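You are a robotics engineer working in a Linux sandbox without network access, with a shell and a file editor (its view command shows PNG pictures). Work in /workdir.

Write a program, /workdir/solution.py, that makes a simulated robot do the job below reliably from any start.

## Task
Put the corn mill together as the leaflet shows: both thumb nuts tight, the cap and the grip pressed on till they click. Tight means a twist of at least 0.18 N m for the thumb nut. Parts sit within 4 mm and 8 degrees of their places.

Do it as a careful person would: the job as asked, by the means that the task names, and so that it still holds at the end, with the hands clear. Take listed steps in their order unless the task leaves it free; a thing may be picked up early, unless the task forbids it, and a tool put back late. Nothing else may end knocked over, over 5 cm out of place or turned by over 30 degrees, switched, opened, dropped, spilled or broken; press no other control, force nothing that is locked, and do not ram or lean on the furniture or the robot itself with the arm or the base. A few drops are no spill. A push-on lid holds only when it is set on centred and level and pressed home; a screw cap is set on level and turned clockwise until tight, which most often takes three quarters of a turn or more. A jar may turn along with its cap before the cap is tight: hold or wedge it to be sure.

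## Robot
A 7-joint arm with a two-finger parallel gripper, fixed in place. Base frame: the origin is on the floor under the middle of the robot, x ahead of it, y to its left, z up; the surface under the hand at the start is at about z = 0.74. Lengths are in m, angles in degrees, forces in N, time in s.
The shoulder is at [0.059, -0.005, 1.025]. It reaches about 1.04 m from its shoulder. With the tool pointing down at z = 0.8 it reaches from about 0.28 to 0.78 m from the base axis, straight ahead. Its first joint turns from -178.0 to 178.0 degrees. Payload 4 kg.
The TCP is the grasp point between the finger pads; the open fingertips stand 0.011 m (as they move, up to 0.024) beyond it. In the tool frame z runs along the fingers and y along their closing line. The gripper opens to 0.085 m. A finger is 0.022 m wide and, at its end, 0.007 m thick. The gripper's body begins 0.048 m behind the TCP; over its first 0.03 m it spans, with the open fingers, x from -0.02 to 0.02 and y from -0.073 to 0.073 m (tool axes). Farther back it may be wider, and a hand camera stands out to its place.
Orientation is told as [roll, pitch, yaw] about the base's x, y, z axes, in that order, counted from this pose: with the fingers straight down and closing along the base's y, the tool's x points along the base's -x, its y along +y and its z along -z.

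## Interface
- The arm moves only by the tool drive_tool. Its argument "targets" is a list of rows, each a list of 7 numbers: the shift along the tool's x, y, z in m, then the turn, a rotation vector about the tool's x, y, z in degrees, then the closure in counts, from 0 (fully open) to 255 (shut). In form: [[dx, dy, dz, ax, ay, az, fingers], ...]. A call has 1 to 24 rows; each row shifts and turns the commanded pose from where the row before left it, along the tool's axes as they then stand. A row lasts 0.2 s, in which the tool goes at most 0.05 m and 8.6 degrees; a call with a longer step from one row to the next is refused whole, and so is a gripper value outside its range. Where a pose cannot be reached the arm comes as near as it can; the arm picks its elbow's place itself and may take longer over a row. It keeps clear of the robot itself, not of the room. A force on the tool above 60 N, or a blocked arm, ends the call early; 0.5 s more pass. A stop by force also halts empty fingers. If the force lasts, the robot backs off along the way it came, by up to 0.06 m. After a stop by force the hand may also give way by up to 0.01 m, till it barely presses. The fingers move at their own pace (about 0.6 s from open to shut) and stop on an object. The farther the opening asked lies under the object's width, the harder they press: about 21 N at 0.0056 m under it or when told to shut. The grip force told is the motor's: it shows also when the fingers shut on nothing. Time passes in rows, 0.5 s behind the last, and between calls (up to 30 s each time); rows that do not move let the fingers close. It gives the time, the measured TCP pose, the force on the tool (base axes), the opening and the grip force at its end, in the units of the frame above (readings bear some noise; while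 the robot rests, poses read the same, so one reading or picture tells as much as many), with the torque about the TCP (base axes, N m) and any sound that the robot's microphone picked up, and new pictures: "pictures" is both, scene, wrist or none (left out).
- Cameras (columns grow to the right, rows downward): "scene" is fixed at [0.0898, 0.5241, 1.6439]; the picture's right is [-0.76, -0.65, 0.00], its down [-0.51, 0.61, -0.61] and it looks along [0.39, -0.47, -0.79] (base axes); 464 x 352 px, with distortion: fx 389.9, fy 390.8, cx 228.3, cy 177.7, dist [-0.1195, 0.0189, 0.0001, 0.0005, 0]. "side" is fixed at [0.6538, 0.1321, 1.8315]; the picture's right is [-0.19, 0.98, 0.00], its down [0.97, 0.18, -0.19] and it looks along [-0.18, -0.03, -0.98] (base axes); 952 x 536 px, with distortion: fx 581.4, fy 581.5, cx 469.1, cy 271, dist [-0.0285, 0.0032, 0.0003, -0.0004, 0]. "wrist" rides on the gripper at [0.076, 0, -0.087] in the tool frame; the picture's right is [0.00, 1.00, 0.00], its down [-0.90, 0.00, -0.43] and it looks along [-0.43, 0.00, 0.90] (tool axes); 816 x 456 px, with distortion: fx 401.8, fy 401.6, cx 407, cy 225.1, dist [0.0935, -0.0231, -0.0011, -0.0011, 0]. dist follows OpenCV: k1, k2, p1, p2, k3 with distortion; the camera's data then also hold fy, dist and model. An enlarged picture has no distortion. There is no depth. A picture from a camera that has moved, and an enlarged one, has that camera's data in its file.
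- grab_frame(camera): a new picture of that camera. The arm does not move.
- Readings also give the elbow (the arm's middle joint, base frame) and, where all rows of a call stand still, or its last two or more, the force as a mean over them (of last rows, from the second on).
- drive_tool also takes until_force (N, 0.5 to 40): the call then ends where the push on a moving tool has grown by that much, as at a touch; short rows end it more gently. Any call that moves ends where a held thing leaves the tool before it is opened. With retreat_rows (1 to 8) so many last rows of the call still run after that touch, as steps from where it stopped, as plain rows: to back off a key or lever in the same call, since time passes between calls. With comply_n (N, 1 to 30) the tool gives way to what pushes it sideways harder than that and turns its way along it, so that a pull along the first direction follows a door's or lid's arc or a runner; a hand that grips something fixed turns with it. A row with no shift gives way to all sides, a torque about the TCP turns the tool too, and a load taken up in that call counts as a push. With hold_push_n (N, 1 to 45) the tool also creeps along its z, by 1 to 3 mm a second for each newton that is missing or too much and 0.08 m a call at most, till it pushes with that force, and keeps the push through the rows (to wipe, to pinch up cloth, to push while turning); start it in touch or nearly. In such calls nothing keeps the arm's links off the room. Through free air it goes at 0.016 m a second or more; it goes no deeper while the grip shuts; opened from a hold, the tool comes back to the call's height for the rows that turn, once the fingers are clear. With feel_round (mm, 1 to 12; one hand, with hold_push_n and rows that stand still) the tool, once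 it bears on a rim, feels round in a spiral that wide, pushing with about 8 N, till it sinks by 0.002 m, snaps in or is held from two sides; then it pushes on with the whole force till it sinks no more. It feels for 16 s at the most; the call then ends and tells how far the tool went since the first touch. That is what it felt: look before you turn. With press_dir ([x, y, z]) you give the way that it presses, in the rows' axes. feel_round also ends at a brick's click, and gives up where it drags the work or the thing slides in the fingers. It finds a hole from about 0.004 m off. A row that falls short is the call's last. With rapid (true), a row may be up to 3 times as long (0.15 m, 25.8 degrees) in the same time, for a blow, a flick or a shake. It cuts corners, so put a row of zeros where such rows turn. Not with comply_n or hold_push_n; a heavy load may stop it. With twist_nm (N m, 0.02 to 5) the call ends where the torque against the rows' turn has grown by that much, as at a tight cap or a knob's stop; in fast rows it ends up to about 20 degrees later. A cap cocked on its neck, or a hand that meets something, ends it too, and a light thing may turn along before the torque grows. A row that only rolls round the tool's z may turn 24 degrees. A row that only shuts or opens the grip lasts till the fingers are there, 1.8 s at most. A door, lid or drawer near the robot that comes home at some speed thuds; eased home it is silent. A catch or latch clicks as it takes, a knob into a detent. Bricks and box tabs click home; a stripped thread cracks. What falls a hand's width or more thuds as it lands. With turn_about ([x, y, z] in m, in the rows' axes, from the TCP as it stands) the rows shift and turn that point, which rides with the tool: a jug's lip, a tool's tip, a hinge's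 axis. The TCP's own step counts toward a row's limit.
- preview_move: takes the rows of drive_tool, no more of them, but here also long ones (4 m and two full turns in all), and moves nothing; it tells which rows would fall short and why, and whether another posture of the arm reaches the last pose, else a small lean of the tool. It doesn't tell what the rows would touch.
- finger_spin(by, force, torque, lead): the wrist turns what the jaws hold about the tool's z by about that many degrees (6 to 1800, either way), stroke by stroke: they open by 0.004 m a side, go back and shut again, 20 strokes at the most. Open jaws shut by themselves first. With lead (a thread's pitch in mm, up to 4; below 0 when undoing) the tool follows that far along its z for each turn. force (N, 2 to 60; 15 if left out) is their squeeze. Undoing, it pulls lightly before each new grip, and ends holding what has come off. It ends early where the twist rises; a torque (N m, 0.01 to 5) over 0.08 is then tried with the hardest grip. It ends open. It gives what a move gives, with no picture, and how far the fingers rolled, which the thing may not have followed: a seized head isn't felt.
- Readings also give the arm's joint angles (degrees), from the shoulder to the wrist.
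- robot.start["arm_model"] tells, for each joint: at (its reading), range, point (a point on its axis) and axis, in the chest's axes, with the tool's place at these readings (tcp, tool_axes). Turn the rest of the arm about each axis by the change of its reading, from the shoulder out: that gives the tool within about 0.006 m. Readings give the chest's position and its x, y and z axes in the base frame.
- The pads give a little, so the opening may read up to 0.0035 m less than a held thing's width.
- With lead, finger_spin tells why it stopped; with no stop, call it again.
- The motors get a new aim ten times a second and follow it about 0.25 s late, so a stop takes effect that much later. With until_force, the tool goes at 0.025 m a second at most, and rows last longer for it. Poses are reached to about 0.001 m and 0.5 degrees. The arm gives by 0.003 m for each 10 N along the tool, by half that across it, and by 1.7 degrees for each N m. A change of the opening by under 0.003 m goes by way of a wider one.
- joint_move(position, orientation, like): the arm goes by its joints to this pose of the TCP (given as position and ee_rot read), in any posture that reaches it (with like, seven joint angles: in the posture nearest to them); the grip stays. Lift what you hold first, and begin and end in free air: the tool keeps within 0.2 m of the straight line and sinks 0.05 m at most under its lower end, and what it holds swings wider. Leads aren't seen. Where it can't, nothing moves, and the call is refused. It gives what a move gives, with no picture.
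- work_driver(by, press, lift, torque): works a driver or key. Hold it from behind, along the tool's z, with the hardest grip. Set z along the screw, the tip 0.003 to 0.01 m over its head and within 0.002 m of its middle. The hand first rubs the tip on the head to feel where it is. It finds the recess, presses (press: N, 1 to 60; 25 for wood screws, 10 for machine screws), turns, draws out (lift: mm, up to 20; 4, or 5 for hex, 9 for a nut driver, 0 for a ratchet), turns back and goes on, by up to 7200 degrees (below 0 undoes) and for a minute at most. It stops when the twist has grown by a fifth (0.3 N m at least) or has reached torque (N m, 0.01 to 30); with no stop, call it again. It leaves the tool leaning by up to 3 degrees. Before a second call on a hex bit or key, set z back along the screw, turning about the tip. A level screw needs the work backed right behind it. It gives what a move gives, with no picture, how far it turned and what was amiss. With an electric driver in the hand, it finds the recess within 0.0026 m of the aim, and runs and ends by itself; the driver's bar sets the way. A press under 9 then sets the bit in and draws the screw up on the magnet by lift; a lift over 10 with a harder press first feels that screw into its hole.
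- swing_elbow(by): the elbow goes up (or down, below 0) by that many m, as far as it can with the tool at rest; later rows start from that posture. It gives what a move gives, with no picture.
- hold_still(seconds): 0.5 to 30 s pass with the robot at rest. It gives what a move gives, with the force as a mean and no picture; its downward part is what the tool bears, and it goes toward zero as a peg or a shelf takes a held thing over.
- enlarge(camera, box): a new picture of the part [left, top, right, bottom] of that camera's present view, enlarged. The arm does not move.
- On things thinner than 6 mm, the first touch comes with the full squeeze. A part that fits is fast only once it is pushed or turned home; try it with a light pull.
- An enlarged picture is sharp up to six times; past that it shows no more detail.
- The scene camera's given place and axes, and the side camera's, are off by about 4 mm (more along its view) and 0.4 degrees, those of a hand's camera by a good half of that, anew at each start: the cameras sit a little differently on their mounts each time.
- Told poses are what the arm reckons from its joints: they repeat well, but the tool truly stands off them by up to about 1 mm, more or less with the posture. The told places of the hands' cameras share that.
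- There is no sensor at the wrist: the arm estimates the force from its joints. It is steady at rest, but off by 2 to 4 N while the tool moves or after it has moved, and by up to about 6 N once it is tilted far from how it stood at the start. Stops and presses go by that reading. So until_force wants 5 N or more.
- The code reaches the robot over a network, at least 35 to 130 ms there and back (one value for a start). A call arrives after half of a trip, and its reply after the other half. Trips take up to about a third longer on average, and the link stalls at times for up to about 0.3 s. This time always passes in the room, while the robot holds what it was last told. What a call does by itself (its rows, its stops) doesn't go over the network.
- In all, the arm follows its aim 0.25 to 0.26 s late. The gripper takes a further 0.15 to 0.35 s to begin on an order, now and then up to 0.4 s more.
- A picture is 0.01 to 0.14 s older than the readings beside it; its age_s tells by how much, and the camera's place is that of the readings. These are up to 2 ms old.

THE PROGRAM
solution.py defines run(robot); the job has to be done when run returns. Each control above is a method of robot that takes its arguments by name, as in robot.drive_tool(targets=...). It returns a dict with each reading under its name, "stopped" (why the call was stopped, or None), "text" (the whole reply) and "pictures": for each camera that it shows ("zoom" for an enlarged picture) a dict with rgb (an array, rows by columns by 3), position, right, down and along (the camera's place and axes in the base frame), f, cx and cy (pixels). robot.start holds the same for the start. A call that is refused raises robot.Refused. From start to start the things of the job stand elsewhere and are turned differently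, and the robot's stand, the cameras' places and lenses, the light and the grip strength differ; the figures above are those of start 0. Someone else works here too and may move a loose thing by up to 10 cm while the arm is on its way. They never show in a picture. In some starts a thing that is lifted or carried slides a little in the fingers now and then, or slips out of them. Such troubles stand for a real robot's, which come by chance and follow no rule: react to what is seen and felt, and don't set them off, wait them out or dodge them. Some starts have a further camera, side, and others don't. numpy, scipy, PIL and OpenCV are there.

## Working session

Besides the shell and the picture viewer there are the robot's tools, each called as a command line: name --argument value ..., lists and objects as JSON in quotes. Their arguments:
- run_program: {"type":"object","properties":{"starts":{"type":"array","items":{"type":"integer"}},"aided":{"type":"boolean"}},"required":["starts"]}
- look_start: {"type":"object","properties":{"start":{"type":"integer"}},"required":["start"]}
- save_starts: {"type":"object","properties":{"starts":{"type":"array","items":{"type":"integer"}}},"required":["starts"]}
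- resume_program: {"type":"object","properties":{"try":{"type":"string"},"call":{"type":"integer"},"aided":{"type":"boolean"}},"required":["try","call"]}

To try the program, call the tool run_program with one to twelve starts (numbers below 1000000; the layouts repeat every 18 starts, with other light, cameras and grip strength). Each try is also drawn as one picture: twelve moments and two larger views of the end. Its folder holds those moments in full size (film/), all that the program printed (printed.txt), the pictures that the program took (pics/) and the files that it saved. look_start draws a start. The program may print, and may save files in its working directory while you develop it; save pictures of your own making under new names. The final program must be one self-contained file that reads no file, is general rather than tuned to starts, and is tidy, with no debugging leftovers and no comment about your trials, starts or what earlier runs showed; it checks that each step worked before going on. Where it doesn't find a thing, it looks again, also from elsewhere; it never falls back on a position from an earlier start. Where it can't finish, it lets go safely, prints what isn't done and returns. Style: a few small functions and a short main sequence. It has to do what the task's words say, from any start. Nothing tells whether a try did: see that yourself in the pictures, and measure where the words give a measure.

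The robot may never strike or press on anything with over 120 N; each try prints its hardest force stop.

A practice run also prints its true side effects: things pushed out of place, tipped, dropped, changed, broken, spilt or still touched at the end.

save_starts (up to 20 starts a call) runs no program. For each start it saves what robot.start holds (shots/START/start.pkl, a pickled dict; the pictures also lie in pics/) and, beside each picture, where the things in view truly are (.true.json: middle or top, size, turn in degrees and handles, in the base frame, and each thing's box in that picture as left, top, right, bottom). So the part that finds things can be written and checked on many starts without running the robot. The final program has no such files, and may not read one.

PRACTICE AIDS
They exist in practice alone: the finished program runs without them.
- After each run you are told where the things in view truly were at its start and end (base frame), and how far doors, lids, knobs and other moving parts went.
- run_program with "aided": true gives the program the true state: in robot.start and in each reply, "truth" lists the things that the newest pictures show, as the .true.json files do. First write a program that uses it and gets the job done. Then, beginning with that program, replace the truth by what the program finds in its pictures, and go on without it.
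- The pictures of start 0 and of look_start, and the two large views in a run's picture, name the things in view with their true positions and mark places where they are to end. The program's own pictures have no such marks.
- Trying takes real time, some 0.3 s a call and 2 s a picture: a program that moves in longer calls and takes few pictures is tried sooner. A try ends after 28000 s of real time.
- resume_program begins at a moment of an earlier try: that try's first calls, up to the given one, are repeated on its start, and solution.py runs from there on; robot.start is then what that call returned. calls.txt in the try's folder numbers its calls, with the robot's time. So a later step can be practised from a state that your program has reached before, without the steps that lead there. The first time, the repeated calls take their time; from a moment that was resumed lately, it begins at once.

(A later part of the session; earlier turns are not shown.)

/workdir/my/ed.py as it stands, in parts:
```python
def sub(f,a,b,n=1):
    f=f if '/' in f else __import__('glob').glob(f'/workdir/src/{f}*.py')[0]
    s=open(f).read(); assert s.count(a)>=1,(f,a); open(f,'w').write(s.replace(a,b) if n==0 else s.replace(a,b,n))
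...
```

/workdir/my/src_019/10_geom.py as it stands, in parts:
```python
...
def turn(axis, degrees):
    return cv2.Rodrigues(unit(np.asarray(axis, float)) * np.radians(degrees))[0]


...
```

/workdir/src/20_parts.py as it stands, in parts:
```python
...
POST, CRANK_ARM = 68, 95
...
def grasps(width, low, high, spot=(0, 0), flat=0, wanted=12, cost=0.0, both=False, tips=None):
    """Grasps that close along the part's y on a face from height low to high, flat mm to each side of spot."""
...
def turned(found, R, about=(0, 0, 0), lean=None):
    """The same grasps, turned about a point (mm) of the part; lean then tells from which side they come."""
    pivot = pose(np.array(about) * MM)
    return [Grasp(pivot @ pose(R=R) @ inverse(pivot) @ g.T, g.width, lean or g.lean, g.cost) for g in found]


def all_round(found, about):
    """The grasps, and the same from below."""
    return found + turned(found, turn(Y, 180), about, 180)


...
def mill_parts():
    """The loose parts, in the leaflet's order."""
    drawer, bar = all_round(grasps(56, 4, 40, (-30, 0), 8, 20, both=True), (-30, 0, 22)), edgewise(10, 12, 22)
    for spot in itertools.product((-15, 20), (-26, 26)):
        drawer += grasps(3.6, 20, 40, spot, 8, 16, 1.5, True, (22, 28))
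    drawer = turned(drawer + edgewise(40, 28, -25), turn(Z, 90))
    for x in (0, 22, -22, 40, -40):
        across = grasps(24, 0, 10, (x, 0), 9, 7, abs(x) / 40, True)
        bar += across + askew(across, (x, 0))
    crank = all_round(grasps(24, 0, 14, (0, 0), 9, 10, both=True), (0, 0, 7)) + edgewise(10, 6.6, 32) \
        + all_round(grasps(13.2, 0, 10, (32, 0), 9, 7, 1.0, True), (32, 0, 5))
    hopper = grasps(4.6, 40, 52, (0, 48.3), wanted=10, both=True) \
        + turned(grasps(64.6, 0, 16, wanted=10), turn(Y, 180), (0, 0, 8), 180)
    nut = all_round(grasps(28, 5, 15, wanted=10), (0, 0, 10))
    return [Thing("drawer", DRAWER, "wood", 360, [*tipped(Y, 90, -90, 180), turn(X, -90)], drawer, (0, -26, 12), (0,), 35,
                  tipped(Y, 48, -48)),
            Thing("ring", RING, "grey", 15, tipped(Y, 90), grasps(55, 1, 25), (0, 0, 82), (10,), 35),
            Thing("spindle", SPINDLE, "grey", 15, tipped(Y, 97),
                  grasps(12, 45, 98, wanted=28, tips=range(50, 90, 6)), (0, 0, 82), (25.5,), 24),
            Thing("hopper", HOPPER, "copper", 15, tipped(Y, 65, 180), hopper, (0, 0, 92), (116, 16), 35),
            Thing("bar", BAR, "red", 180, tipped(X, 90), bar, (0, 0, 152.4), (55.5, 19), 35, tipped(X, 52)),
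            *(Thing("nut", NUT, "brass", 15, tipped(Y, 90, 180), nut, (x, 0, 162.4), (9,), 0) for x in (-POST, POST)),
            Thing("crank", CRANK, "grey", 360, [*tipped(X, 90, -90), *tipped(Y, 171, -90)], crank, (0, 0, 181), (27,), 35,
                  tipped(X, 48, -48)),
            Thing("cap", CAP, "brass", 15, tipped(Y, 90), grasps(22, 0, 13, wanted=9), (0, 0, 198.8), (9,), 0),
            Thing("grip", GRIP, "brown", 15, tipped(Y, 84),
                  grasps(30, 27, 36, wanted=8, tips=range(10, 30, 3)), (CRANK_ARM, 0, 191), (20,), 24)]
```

```bash
cd /workdir && cat src/70_steps.py src/80_main.py; cat my/devtail.py my/devdrop.py my/build.sh my/dryall.sh
```

```text
# ---------------------------------------------------------------- the steps of the leaflet

DRAWER_WAY = Shape([Box(-35, 35, -200, -75, 12.5, 90), Box(-60, 60, -180, -75, 15, 90), Box(-85, 85, -215, -75, 58, 200)])
YARD = Shape([Box(-125, 125, -115, 115, 0, 170)])
DRAWER_OUT, DRAWER_RUN = 0.04, 0.068
SAG = pose(R=turn(Y, 2.3))


def drawer_way(bench, T):
    """The room that the drawer and the hand still need in front of the mill at T."""
    return [] if bench.parts[0].mounted else [(DRAWER_WAY, T)]


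def upright(T, point, yaw):
    """The pose of the tool pointing down at a point (mm) of the frame T."""
    return T @ pose(np.array(point) * MM, turn(Z, yaw) @ DOWN)


def blocking(things, zones, margin):
    return [t for t in things if t.T is not None and in_the_way(t.shape, t.T, zones, margin)]


def hemmed_in(bench):
    """The parts that the hand would hardly get at once the mill has grown."""
    bench.tower.T = bench.mill.T
    found = [p for p in bench.loose() if p.home[2, 3] > 0.1 and p.score
             and np.linalg.norm(p.middle - bench.mill.middle) < 0.26 and not bench.plan(p, p.alike(p.T), bound=6)]
    bench.tower.T = None
    return found


def workable(bench, T, strain):
    """Whether the hand reaches all places of the mill at T with this little strain, and the drawer has its way."""
    tops = [[bench.arm.strain(upright(T, (x, 0, z), yaw)) for yaw in range(0, 360, 45)]
            for x, z in ((-POST, 215), (POST, 215), (CRANK_ARM, 260))]
    front = [[max(bench.arm.strain(upright(T, (0, y, 60), yaw)) for y in (-165, -96)) for yaw in (90, -90)]]
    return all(min(strains) < strain for strains in tops + front * len(drawer_way(bench, T))) \
        and not blocking([bench.leaflet, bench.napkin], drawer_way(bench, T), (0.8 - strain) * 0.03 + 0.002)


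def tow_track(bench):
    """The poses along the shortest straight and free way to a handy place for the mill; none if it needs none."""
    start, parts = bench.mill.T, bench.standing(*bench.scenery)
    if workable(bench, start, 0.75):
        return []
    inward, tracks = heading(bench.arm.shoulder - start[:3, 3]), []
    for side in sorted(range(-75, 76, 5), key=abs):
        track = []
        for length in np.arange(0.01, 0.17, 0.01):
            track.append(shifted(start, turn(Z, inward + side) @ X * length))
            if bench.gap(BODY, track[-1], 0.01, parts, False) < min(0.008, 0.1 * length):
                break
            if workable(bench, track[-1], 0.4):
                tracks.append(track)
                break
    return min(tracks, key=len, default=[])


def tow(bench, shift):
    """Takes the mill by its seat and draws it along; the fingers close along the way as nearly as the posts allow."""
    arm, mill = bench.arm, bench.mill
    tools = [T for yaw in range(0, 360, 10) for T in [upright(mill.T, (0, 0, 83.5 + fingertip(72)), yaw)]
             if all(bench.gap(hand(85), backed(T, up), 4 * MM) >= 4 * MM for up in (0, 0.03))]
    if not tools:
        raise Trouble("the hand finds no room at the mill's seat")
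    T = min(tools, key=lambda T: bench.pose_cost(T) + bench.pose_cost(shifted(T, shift)) + 4 * abs(T[:3, 0] @ unit(shift)))
    bench.travel(bench.raised(backed(T, 0.1), 0), OPEN)
    mill.score = None
    if not arm.feel(T, 8, 5 * MM):
        arm.fingers(0)
        if 68 < arm.width < 75:
            arm.feel(shifted(T, shift + 3 * MM * unit(shift)), 35, 4 * MM)
            note(bench, f" towed {((arm.pose - T)[:3, 3] / MM).round(1)} of {(shift / MM).round(1)} {arm.reading['force']} w {arm.width:.1f}")
            bench.shift_mill(shifted(mill.T, (arm.pose[:3, 3] - T[:3, 3]) * [1, 1, 0]))
        arm.fingers(OPEN)
    arm.move(bench.raised(backed(arm.aim, 0.11), 0), 0.02)
    inspect_mill(bench)


def make_room(bench):
    """Brings the mill within reach, and clears the drawer's way and the narrow places round the mill."""
    for _ in range(12):
        track = tow_track(bench)
        swept, yard = [(BODY, T) for T in track], [(YARD, T) for T in track[-1:]]
        way = drawer_way(bench, (track or [bench.mill.T])[-1])
        parts = blocking(bench.loose(), swept, 0.012) + blocking(bench.loose()[1:], way, 0.003)
        parts += [p for p in blocking(bench.loose(), yard, MM) if not blocking([p], [(YARD, bench.mill.T)], MM)]
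        note(bench, f"room: tow {len(track)} blocking {[p.name for p in parts]}")
        if parts := parts or (not track and hemmed_in(bench)):
            set_aside(bench, parts[0], swept + yard + way)
        elif track:
            tow(bench, track[-1][:3, 3] - bench.mill.T[:3, 3])
        else:
            return
    raise Trouble("the drawer's way stays blocked")


def home_of(bench, part):
    """Where a part belongs; the cap and the grip go by the crank, which sags."""
    crank = bench.parts[7]
    if part.name == "cap":
        return pose(crank.T[:3, 3] + (part.home - crank.home)[:3, 3], bench.mill.T[:3, :3])
    return (crank.T @ inverse(crank.home) if part.name == "grip" else bench.mill.T) @ part.home


def in_place(bench, part):
    """Whether a part is found in its place, or so far in it that only turning or pushing it home is left."""
    off = inverse(home_of(bench, part)) @ part.T
    x, y, z = off[:3, 3] / MM
    if part.name == "drawer":
        return abs(x) < 5 and -70 < y < 4 and abs(z) < 8 and angle_of(off) < 9
    over = {"nut": 8, "cap": 6, "grip": 12}.get(part.name, 3)
    return np.hypot(x, y) < 3 and -3.5 < z < over and tilt_of(off) < 6


def confirm(bench, part, home):
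    """Checks by a picture that a part sits in its place, and counts it as mounted only then."""
    points, others = apply(home, part.shape.hull), bench.others(part)
    T, matched = fit(part.shape, home, [bench.picture(points, 0.02)], spread([1.5, 1.5, 0.3], [0.3, 0.3, 2]),
                     (2, 1, 0.5, 0.3), others)
    note(bench, f" confirm {matched:.2f} {((inverse(home) @ T)[:3, 3] / MM).round(1)} {angle_of(inverse(home) @ T):.1f}")
    if matched < 0.6 * part.score or np.linalg.norm(T[:3, 3] - home[:3, 3]) > 2.5 * MM:
        views = two_looks(bench, part, home, 0.27)
        starts = [shifted(home, height * MM * Z) for height in (0, 5, 10, 17, 25)]
        T, matched = max((fit(part.shape, T, views, FREE, (4, 2, 1, 0.5), others) for T in starts), key=lambda c: c[1])
        note(bench, f" again {matched:.2f} {((inverse(home) @ T)[:3, 3] / MM).round(1)} {angle_of(inverse(home) @ T):.1f}")
        if matched < 0.5 * part.score:
            forget(part)
            raise Trouble(f"the {part.name} does not show in its place")
    part.T = T
    if np.linalg.norm(T[:3, 3] - home[:3, 3]) > 3.5 * MM or angle_of(inverse(home) @ T) > 6:
        raise Trouble(f"the {part.name} is not quite in its place")
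    part.mounted = True


def thread_bar(bench, goal, dodge):
    """Lowers the held bar over the spindle's square, centres its hole on the pin, and takes it past the shoulder."""
    arm, spindle = bench.arm, bench.parts[2]
    if lower(bench, goal, [0.0555], beyond=-0.035) < 0.038:
        view = bench.picture(apply(spindle.T, PIN.hull), 0.012)
        loose, bar = spread([2, 2, 0.05], 0.05), view.tool @ bench.hold
        pin, matched = fit(PIN, spindle.T, [view], loose, (3, 2, 1, 0.5, 0.25), [(BAR, bar)])
        bar, _ = fit(BAR, bar, [view], loose, (1, 0.5, 0.25), [(PIN, pin)])
        offset = (apply(pin, PIN.middle) - bar[:3, 3]) * [1, 1, 0] * (matched > 0.35)
        centred = shifted(arm.pose, offset + 0.6 * dodge)
        arm.settle(centred, bench.hold[:3, 3], 0.25 * MM)
        note(bench, f" pin {matched:.2f} {(offset / MM).round(2)} left {((arm.pose - centred)[:3, 3] / MM).round(2)}")
        arm.feel(shifted(arm.aim, -0.011 * Z))
    return height_over(bench, goal)


def seat(bench, part, base, home, short=4.5 * MM):
    """Fetches a part and lowers it to its home on the base, or at most short over it. Returns where that home is."""
    arm, up = bench.arm, home[:3, 2]
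    goal = fetch(bench, part, part.alike(home), part.entry[0] * up)
    for dodge in (0 * X, 0 * X, *(turn(Z, a) @ X * 0.7 * MM for a in (0, 180, 90, 270))):
        view = hover(bench, goal, part.entry[0] * up)
        insist_on_grasp(bench, goal, part.entry[0] * up)
        aim = aim_at(bench, goal, base, view)
        if part.name != "bar":
            height = lower(bench, shifted(aim, dodge), part.entry, up, 7 * MM if base is bench.mill else 2 * MM)
        elif (height := thread_bar(bench, aim, dodge)) < 0.027:
            height = lower(bench, shifted(aim, dodge), part.entry[1:])
        rim = min(part.entry[0], 0.024 if part.name == "bar" else 0.03) + 3 * MM
        while short < height < rim and not arm.clicked:
            arm.feel_round(-up)
            rim, height = height - 2 * MM, height_over(bench, aim, up)
            note(bench, f" felt {(((arm.pose @ bench.hold) - aim)[:3, 3] / MM).round(1)} {str(arm.reading['stopped'])[:70]}")
        if -4.5 * MM < height < short or arm.clicked:
            return aim
        arm.move(shifted(arm.aim, (part.entry[0] + 0.012 - height) * up), 0.01)
    bench.mill.score = None
    raise Trouble(f"the {part.name} does not go down into its place")


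def set_on(bench, part, settling=np.eye(4)):
    if not part.mounted:
        home = seat(bench, part, bench.mill, home_of(bench, part))
        let_go(bench)
        confirm(bench, part, home @ settling)


def slide_in(bench, drawer):
    """Sets the drawer's end on the sill, slides it into its opening, and lets go of it there."""
    arm = bench.arm
    make_room(bench)
    out = -bench.mill.T[:3, 1]
    goal = fetch(bench, drawer, [shifted(bench.mill.T @ drawer.home, DRAWER_OUT * out + 2 * MM * Z)], DRAWER_RUN * out)
    hover(bench, goal, DRAWER_RUN * out)
    insist_on_grasp(bench, goal, DRAWER_RUN * out)
    tool = goal @ inverse(bench.hold)
    before = shifted(tool, 0.062 * out + 3 * MM * Z)
    if not arm.feel(before, step=4 * MM):
        arm.settle(before, apply(bench.hold, DRAWER.high * Y))
        for inward, down in ((0, 5.5 * MM), (0.014, 0), (0.048, -2 * MM)):
            if arm.feel(shifted(arm.aim, -inward * out - down * Z), step=4 * MM) and inward:
                break
    note(bench, f" in {((inverse(goal) @ arm.pose @ bench.hold)[:3, 3] / MM).round(1)}")
    if np.linalg.norm(arm.pose[:3, 3] - tool[:3, 3]) > 0.012:
        arm.move(shifted(tool, DRAWER_RUN * out), 0.01)
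        bench.mill.score = None
        raise Trouble("the drawer does not go into its opening")
    let_go(bench)
    drawer.mounted = True


def fit_drawer(bench, drawer):
    """Slides the drawer in, and pushes it home with the backs of the shut fingers."""
    arm, again = bench.arm, drawer.mounted
    if not again:
        slide_in(bench, drawer)
    start, end = min(([upright(bench.mill.T, (0, y, 46), yaw) for y in (-158, -90)] for yaw in (90, -90)),
                     key=lambda poses: sum(map(bench.pose_cost, poses)))
    bench.travel(bench.raised(backed(start, 0.06), 0), 0)
    if not arm.feel(start, 8, 5 * MM):
        arm.feel(end, 8, 3 * MM)
    beyond = (inverse(bench.mill.T) @ arm.pose)[1, 3] + 96.5 * MM
    note(bench, f" pushed {beyond / MM:.1f}")
    arm.move(blend(arm.aim, start, 0.2), 0.01)
    arm.move(bench.raised(backed(arm.aim, 0.09), 0), 0.02)
    if abs(beyond) > 3 * MM:
        bench.mill.score = None
        if again and beyond > 0:
            forget(drawer)
        raise Trouble("the drawer is not pushed home")
    drawer.T = bench.mill.T @ drawer.home


def spin(bench, by, torque):
    """Turns the nut between the fingers on. Returns whether the twist has reached the torque."""
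    stopped = bench.arm.call("finger_spin", by=by, force=15, torque=torque, lead=1) or ""
    bench.arm.aim, bench.arm.opening = bench.arm.pose, 42
    note(bench, f" spin {bench.arm.reading.get('fingers rolled')} {stopped}")
    if stopped and "twist" not in stopped:
        raise Trouble(f"the nut does not turn on: {stopped}")
    return bool(stopped)


def fit_nut(bench, nut):
    arm = bench.arm
    if not nut.mounted:
        nut.T = seat(bench, nut, bench.mill, home_of(bench, nut), 7.8 * MM)
        bench.held, nut.mounted = None, True
        if np.linalg.norm(bench.hold[:2, 3]) < 1.5 * MM and tilt_of(bench.hold) > 177:
            spin(bench, 360, 0.2)
        else:
            arm.fingers(42)
    else:
        nut.T = home_of(bench, nut)
        bench.travel(min((upright(nut.T, (0, 0, 70), yaw) for yaw in range(0, 360, 30)), key=bench.pose_cost), 42)
    for _ in range(8):
        T = pose(apply(nut.T, (4 + fingertip(28)) * MM * Z), swing(arm.aim[:3, 2], -Z) @ arm.aim[:3, :3])
        arm.feel(T, 10, 4 * MM)
        arm.settle(T, within=0.5 * MM)
        if tight := spin(bench, 720, 0.2):
            spin(bench, 60, 0.33)
            break
    arm.move(bench.raised(backed(arm.aim, 0.065), 0), 0.02)
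    arm.unroll()
    if not tight:
        raise Trouble("the nut does not get tight")
    confirm(bench, nut, nut.T)


def square_spindle(bench):
    """Turns the spindle's square in line with the bar, by pinching it."""
    arm = bench.arm
    T = min((upright(bench.mill.T, (0, 0, 184 + fingertip(8)), yaw) for yaw in range(0, 360, 90)),
            key=lambda T: sum(bench.pose_cost(T @ pose(R=turn(Z, a))) for a in (0, 30)))
    bench.travel(bench.raised(backed(T, 0.04), 0), 24)
    if not arm.feel(T, 8, 5 * MM):
        for _ in range(4):
            arm.settle(T)
            arm.fingers(0)
            note(bench, f" pinch {arm.width:.1f}")
            square = arm.width < 8.2
            arm.move(arm.aim @ pose(R=turn(Z, 0 if square else 27)))
            arm.fingers(24)
            arm.move(T)
            if square:
                return arm.move(bench.raised(backed(T, 0.04), 0), 0.02)
    raise Trouble("the spindle's square does not turn in line")


def fit_crank(bench, crank):
    if not crank.mounted:
        square_spindle(bench)
    set_on(bench, crank, SAG)


def swing_crank(bench, T):
    crank, _, grip = bench.parts[7:]
    crank.T = T
    if grip.mounted:
        grip.T = T @ inverse(crank.home) @ grip.home


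def inspect_crank(bench, crank):
    """Finds how far the mounted crank has swung from the bar, and how it sags."""
    home, views = bench.mill.T @ crank.home, two_looks(bench, crank, crank.T, 0.28)
    for yaws in ([heading((inverse(home) @ crank.T)[:3, 0])], range(-180, 180, 6)):
        T, matched = max((fit(CRANK, home @ pose(R=turn(Z, yaw)) @ SAG, views, spread([1, 1, 0.4], [0.4, 1.5, 4]),
                              (4, 2, 1, 0.5, 0.3), bench.others(crank), home[:3, :3] @ turn(Z, yaw), pivot=0 * Z)
                          for yaw in yaws), key=lambda c: c[1])
        off = inverse(home) @ T
        note(bench, f" crank {matched:.2f} {(off[:3, 3] / MM).round(1)} {np.degrees(rotvec(off[:3, :3])).round(1)}")
        if matched > 0.45:
            swing_crank(bench, T)
            return heading(off[:3, 0])
    bench.mill.score = None
    raise Trouble("the crank does not show on the spindle")


def true_crank(bench, crank):
    """Swings the mounted crank in line with the bar if it is not, by a pinch on its arm."""
    arm = bench.arm
    for _ in range(10):
        swung = inspect_crank(bench, crank)
        if abs(swung) < 3.5:
            return
        step = np.clip(swung, -25, 25)
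        line_up = bench.mill.T @ pose(R=turn(Z, swung - step))
        T = min((upright(line_up, (36, 0, 182 + fingertip(13)), yaw) for yaw in (0, 180)), key=bench.pose_cost)
        bench.travel(bench.raised(backed(T, 0.07), 0), 30 + 1.8 * abs(step))
        if not arm.feel(T, 8, 5 * MM):
            arm.settle(T)
            for opening in (*np.arange(arm.opening, 16, -8), 0, 26):
                arm.fingers(opening)
            swing_crank(bench, line_up @ crank.home @ SAG)
        arm.move(bench.raised(backed(T, 0.07), 0), 0.02)
    raise Trouble("the crank does not swing in line")


def press_on(bench, part):
    """Sets the cap or the grip on its pin, and presses till it clicks."""
    arm, crank = bench.arm, bench.parts[7]
    true_crank(bench, crank)
    home = home_of(bench, part)
    if not part.mounted:
        arm.clicked = False
        home = seat(bench, part, crank, home, 5 * MM)
        for _ in range(6):
            if not arm.clicked:
                arm.drive([shifted(arm.aim, -1.5 * MM * Z)])
                note(bench, f" press {(((arm.pose @ bench.hold) - home)[:3, 3] / MM).round(1)} {arm.reading['force']} {arm.clicked}")
        let_go(bench)
        part.mounted = arm.clicked
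        if not arm.clicked:
            confirm(bench, part, home)
    if not arm.clicked:
        top = part.shape.high[2] / MM + fingertip(0)
        T = min((upright(home, (0, 0, top), yaw) for yaw in range(0, 360, 30)), key=bench.pose_cost)
        bench.travel(bench.raised(backed(T, 0.02), 0), 0)
        arm.feel(backed(T, -0.008), 20, MM)
        arm.move(bench.raised(backed(T, 0.05), 0), 0.02)
    if not arm.clicked:
        raise Trouble(f"the {part.name} has not clicked")
    if part.name == "grip":
        true_crank(bench, crank)


STEPS = {"drawer": fit_drawer, "nut": fit_nut, "crank": fit_crank, "cap": press_on, "grip": press_on}


# ---------------------------------------------------------------- the job

def note(bench, text, data=None):
    print(f"[{bench.arm.reading['t']:.0f}] {text}")


def clear_hand(bench):
    """Recovers from a trouble; if the held part finds no place, it is lowered till it rests and let go."""
    for last in (False, False, True):
        try:
            if last and bench.held:
                bench.arm.feel(shifted(bench.arm.aim, -0.3 * Z), step=5 * MM)
                part = bench.held
                let_go(bench)
                forget(part)
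            return recover(bench)
        except Exception as trouble:
            note(bench, f"TROUBLE in recovery: {trouble}")


def complete(bench, part):
    """Puts one part in its place, looking anew after each trouble. Returns whether that worked."""
    bench.arm.clicked = False
    for _ in range(8):
        try:
            bench.arm.lift_elbow()
            if bench.arm.twisted():
                note(bench, f"TWISTED {bench.arm.reading['joint angles']}")
                unwind(bench)
            if not all(thing.score for thing in (bench.mill, *bench.loose())):
                search(bench, [part, *bench.loose()])
            part.mounted = part.mounted or in_place(bench, part)
            STEPS.get(part.name, set_on)(bench, part)
            return True
        except Exception as trouble:
            note(bench, f"TROUBLE {trouble}")
            clear_hand(bench)
    return False


def run(robot):
    bench = Bench(robot)
    calibrate(bench)
    for index, part in enumerate(bench.parts):
        if not complete(bench, part):
            print("Not done:", ", ".join(p.name for p in bench.parts[index:]))
            break
    else:
        print("The mill is put together.")
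    clear_hand(bench)


# ---- development only
import pickle, sys, time, traceback
_complete = complete
_log = open("log.txt", "w")


def note(bench, text, data=None):
    if data:
        pickle.dump((snapshot(bench), bench.parts.index(data[0]), data[1], [(v.rgb, v.told, v.f, v.centre, v.covers[0][1], bench.arm.width) for v in data[2]]), open(f"heap{bench.arm.reading['t']:.0f}.pkl", "wb"))
    print(f"[{bench.arm.reading['t']:.0f}] {text}", file=_log, flush=True)
    if text.startswith("TROUBLE") and not isinstance(sys.exc_info()[1], Trouble):
        print(traceback.format_exc()[-400:], file=_log, flush=True)
        if 'BUGS' in globals():
            raise SystemExit
        globals()['BUGS'] = 1
        text = "TROUBLE BUG " + text
    if text.startswith(("TROUBLE", "TWISTED")):
        print(f"[{bench.arm.reading['t']:.0f}] {text[:90]}")


def snapshot(bench):
    things = [bench.mill, *bench.parts, *bench.scenery]
    return dict(things=[(t.T, t.score, t.mounted) for t in things], mount=(bench.mount.T, bench.mount.stiff),
                napkin=None if bench.napkin.shape is None else bench.napkin.shape.solids[0].outline / MM,
                footing=bench.footing, aim=bench.arm.aim, opening=bench.arm.opening, t=bench.arm.reading["t"],
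                start={k: v for k, v in bench.robot.start.items() if k != "pictures"},
                lens={k: (v.shape if k == "rgb" else v) for k, v in bench.lens.items()})


def complete(bench, part):
    pickle.dump(snapshot(bench), open(f"state{bench.parts.index(part)}.pkl", "wb"))
    note(bench, f"== {part.name} cpu {time.process_time():.0f} q {bench.arm.reading['joint angles']}")
    try:
        return _complete(bench, part)
    except Exception:
        print(traceback.format_exc()[-700:])
        raise


# ---- practice harness: lets parts go near the mill
_hover, _luck, _seen, _note = hover, np.random.default_rng(), set(), note
CHANCE, _fails = 0.5, []


def hover(bench, goal, entry):
    part, arm = bench.held, bench.arm
    if np.linalg.norm(entry) > 0 and part not in _seen:
        _seen.add(part)
        if _luck.random() < CHANCE:
            for _ in range(30):
                way = turn(Z, _luck.uniform(0, 360)) @ X
                off, moving = _luck.choice([0, 0.01, 0.03, 0.06, 0.1]), _luck.random() < 0.5
                T = shifted(goal, entry + (HOVER + _luck.uniform(0, 0.03)) * Z + off * way) @ inverse(bench.hold)
                S = shifted(T, 0.07 * way * moving)
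                if bench.passes(line(S, T, 0.01), 0.008):
                    bench.travel(S)
                    note(bench, f"TROUBLE INJECTED {part.name} off {off} moving {moving}")
                    arm.opening = min(arm.width + 14, OPEN)
                    try:
                        arm.drive(line(S, T, 0.025) + [T, T])
                    except Trouble:
                        pass
                    arm.move(shifted(arm.aim, 0.05 * Z))
                    arm.fingers(0)
                    raise Trouble("dropped on purpose")
    return _hover(bench, goal, entry)


def note(bench, text, data=None):
    if "on purpose" not in text:
        _note(bench, text, data)
    if text.startswith("=="):
        _fails.clear()
    if text.startswith(("TROUBLE not found", "TROUBLE no way")):
        _fails.append(1)
        if len(_fails) >= 2:
            bench.robot.grab_frame(camera="scene")
            raise SystemExit
#!/bin/bash
# build.sh extra files...
cd /workdir; cat src/[0-8]*.py "$@" > solution.py; python3 -m py_compile solution.py
#!/bin/bash
cd /workdir; export OMP_NUM_THREADS=1
A=(${@:-18 19 20 21 22 23 24 25 26 27 28 29 30 31 32 33 34 35}); printf '%s\n' "${A[@]}" | xargs -P2 -n1 python3 my/dry.py | sort -n
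```

```bash
cd /workdir && grep -n "CRANK_ARM), wanted\|def sideways" -A3 my/src_019/20_parts.py | head -30; cat my/dry.py | head -120; cat my/ed.py
```

```text
93:def sideways(found):
94-    """The same grasps for a part that is held along its x."""
95-    return [Grasp(pose(R=turn(Z, 90)) @ g.T, g.width, g.lean, g.cost) for g in found]
96-
--
145:        + sideways(grasps(7, 12, 29, (0, -CRANK_ARM), wanted=14, cost=6, both=True))
146-    return [Thing("drawer", DRAWER, "wood", 360, tipped(Y, 90, -90, 180), sideways(drawer), (0, -26, 12), (0,), 35),
147-            Thing("ring", RING, "grey", 15, tipped(Y, 90), grasps(55, 1, 25), (0, 0, 82), (10,), 35),
148-            Thing("spindle", SPINDLE, "grey", 15, tipped(Y, 97),
# kinematic dry run of the planning with the close-look poses of the dataset
import sys; args=sys.argv[1:]; __name__='x'
exec(open('/workdir/my/d3.py').read())
def note(b,t): 
    if t.startswith('room') and t!='room: tow 0 blocking []': b.log.append(t[6:].replace('blocking ','').replace('tow 0 ',''))
class FA(Arm):
    pose=property(lambda s:s.aim); width=property(lambda s:s.w)
    def lift_elbow(s): pass
    def drive(s,path,**o):
        s.aim=path[-1]; return False
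    def follow(s,path,**o):
        for T in path:
            if s.strain(T)>1.35: s.b.log.append('STRAIN %.2f'%s.strain(T)); break
        s.aim=path[-1]
def pick_up(b,p,plan):
    c,g,p.T,spare,goal=plan; b.arm.opening=b.arm.w=min(g.width+2*spare,OPEN)
    b.travel(b.raised(backed(p.T@g.take,.06),0)); b.arm.aim=shifted(p.T@g.take,.02*Z); b.arm.w=g.width
    b.held,b.hold,b.grasp=p,inverse(g.T),g
    b.log.append(f'{p.name}({c:.1f}'+(f',L{g.lean}' if g.lean else '')+(',skew' if g.take is not g.T else '')+(f',w{g.width}' if p.name in('drawer','crank') else '')+(f',t{between((p.T@g.T)[:3,2],-Z):.0f}>{between((goal@g.T)[:3,2],-Z):.0f}' if g.lean or tilt_of(p.T)>2 else '')+')'); return goal
def place(b,goal,entry):
    p=b.held; b.travel(shifted(goal,entry+HOVER*Z)@inverse(b.hold)); p.T=goal; b.arm.aim=b.raised(backed(goal@b.grasp.T,.065),0); b.held=None
def put_down(b,goal): b.log[-1]+='*'; place(b,goal,0*Z)
def tow(b,shift):
    tools = [T for yaw in range(0, 360, 10) for T in [upright(b.mill.T, (0, 0, 83.5 + fingertip(72)), yaw)]
             if all(b.gap(hand(85), backed(T, up), 4 * MM) >= 4 * MM for up in (0, 0.03))]
    T = min(tools, key=lambda T: b.pose_cost(T) + b.pose_cost(shifted(T, shift)) + 4 * abs(T[:3, 0] @ unit(shift)))
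    b.log.append(f'[{len(tools)} tools, off {90-between(T[:3,0],shift):.0f} cost {b.pose_cost(T):.1f}]')
    b.shift_mill(shifted(b.mill.T,shift)); b.log.append(f'TOW{(shift[:2]*100).round()}')
def exact(s):
    b,views=coarse(s); f=f'/workdir/my/exact_{s}.pkl'
    if not os.path.exists(f):
        t=[t for t in b.truth if t['name']=='mill body'][0]
        b.mill.T=min(b.mill.alike(b.mill.T),key=lambda T:abs(wrap(heading(T[:3,0])-t['yaw'])))
        sv=Survey(views['survey']); sv.cover([(LEAFLET,b.leaflet.T)]); sh,T=sv.napkin()
        nuts=[t for t in b.truth if t['name']=='thumb nut']
        for p in b.parts:
            if p.name=='nut': p.T=p.resting(np.eye(3),np.array(nuts.pop()['centre']),TABLE)
        for p in b.parts:
            vs=[v for v in views.get(p.name,[]) if v.shows(p.middle[None])[0] and np.linalg.norm(v.project(p.middle)[0]-v.centre)<200]
            p.T=best_fit(b,p,guesses(b,p,p.T,p.middle),vs)[0]
        pickle.dump(([t.T for t in [b.mill,*b.parts]],[(x.low,x.high) for x in sh.solids],T),open(f,'wb'))
    Ts,boxes,_=pickle.load(open(f,'rb')); nf=f'/workdir/my/nap_{s}.pkl'
    if not os.path.exists(nf):
        sv=Survey(views['survey']); sv.cover([(LEAFLET,b.leaflet.T)]); sh,T=sv.napkin(); pickle.dump((sh.solids[0].outline/MM,T),open(nf,'wb'))
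    o,b.napkin.T=pickle.load(open(nf,'rb')); b.napkin.shape=Shape([Lathe(o)])
    for t,T in zip([b.mill,*b.parts],Ts): t.T=T; t.score=1; b.footing.append(T[:3,3])
    a=b.arm; T=a.pose; a.__class__=FA; a.aim=pose([.5,0,1.1],turn(Z,90)@DOWN); a.w=85; a.b=b; b.log=[]
    return b
for s in map(int,args):
    b=exact(s); t0=time.process_time()
    try:
        make_room(b); out=-b.mill.T[:3,1]
        for p in b.parts:
            if p.name=='drawer': goals,e=[shifted(b.mill.T@p.home,DRAWER_OUT*out+2*MM*Z)],DRAWER_RUN*out
            elif p.name=='grip':
                H=b.mill.T@b.parts[7].home@pose(R=turn(Y,3.4))@inverse(b.parts[7].home)@p.home; goals,e=p.alike(H),p.entry[0]*H[:3,2]
            else: goals,e=p.alike(b.mill.T@p.home),p.entry[0]*Z
            g=fetch(b,p,goals,e); place(b,g,e); p.mounted=True
            if p.name=='drawer': p.T=b.mill.T@p.home
    except Trouble as e: b.log.append('TROUBLE '+str(e))
    print(s%18,' '.join(b.log),f'{time.process_time()-t0:.0f}s',flush=True)
def sub(f,a,b,n=1):
    f=f if '/' in f else __import__('glob').glob(f'/workdir/src/{f}*.py')[0]
    s=open(f).read(); assert s.count(a)>=1,(f,a); open(f,'w').write(s.replace(a,b) if n==0 else s.replace(a,b,n))
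def span(f,a,b,new):
    """replace from the start of a up to (not including) b"""
    f=f if '/' in f else __import__('glob').glob(f'/workdir/src/{f}*.py')[0]
    s=open(f).read(); i=s.index(a); j=s.index(b,i+1) if b else len(s); open(f,'w').write(s[:i]+new+s[j:])
```

```bash
cd /workdir && python3 - <<'E'
import sys; sys.path.insert(0,'my')
from ed import *
sub('20',"""        + all_round(grasps(13.2, 0, 10, (32, 0), 9, 7, 1.0, True), (32, 0, 5))
""","""        + all_round(grasps(13.2, 0, 10, (32, 0), 9, 7, 1.0, True), (32, 0, 5)) \\
        + turned(grasps(7, 12, 29, (0, -CRANK_ARM), wanted=14, cost=6, both=True), turn(Z, 90))
""")
E
my/dryall.sh 34 19 20 26 33 | cut -c1-600
```

```text
1 tow 4 ['grip'] grip(0.1)* tow 4 [] [16 tools, off 4 cost 0.0] TOW[-4. -1.] drawer(0.2,w56) ring(0.9) spindle(0.5,L12,t12>12) hopper(1.2,L-24,t24>24) bar(0.7) nut(0.4) nut(0.4) crank(0.3,L-12,w24,t7>12) cap(1.0,L12,t12>12)* cap(0.2) grip(0.3,L12,t12>9) 16s
2 tow 10 ['crank', 'ring', 'crank'] crank(0.1,w24)* tow 10 ['ring'] ring(0.2)* tow 10 [] [16 tools, off 20 cost 0.0] TOW[-10.  -0.] drawer(0.2,w56) ring(0.9) spindle(0.3) hopper(0.8,L-24,t10>24) bar(1.8,L-24,t35>24) nut(0.4) nut(0.4) crank(0.3,w24) cap(0.5) grip(0.3,L12,t12>9) 12s
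8 ring(0.4,L-12,t12>12)* cap(7.3,L-45,t45>45)* drawer(0.3,w56) ring(0.9) spindle(4.5,L-90,t7>7)* spindle(7.3,L-45,t52>45)* spindle(0.3) hopper(1.1,L-24,t24>24) bar(2.9,L-24,t16>24) nut(0.4) nut(2.6,L24,t24>24)* nut(0.4) crank(0.5,w24) cap(0.1) grip(0.1) 43s
15 tow 7 ['spindle', 'spindle', 'nut'] spindle(0.3)* tow 7 ['nut'] nut(0.4)* tow 7 [] [16 tools, off 13 cost 0.0] TOW[-5.  5.] drawer(0.2,w56) ring(1.6,L-12,t3>12) spindle(0.3) hopper(1.1,L24,t24>24) bar(9.1,L45,skew,t39>45)* bar(0.2) nut(0.4) nut(0.4) crank(0.5,w24) cap(7.5,L60,t30>60)* cap(0.1) grip(0.1) 22s
16 ['nut'] nut(0.1)* crank(6.4,L12,w7,t12>12)* drawer(0.2,w56) ring(0.9) spindle(0.3) hopper(1.1,L24,t24>24) bar(0.2) nut(0.4) nut(0.5) crank(0.5,w24) cap(0.5) grip(0.3,L12,t12>9) 15s
```

```bash
cd /workdir && my/build.sh my/devtail.py
```

```text
(no output)
```

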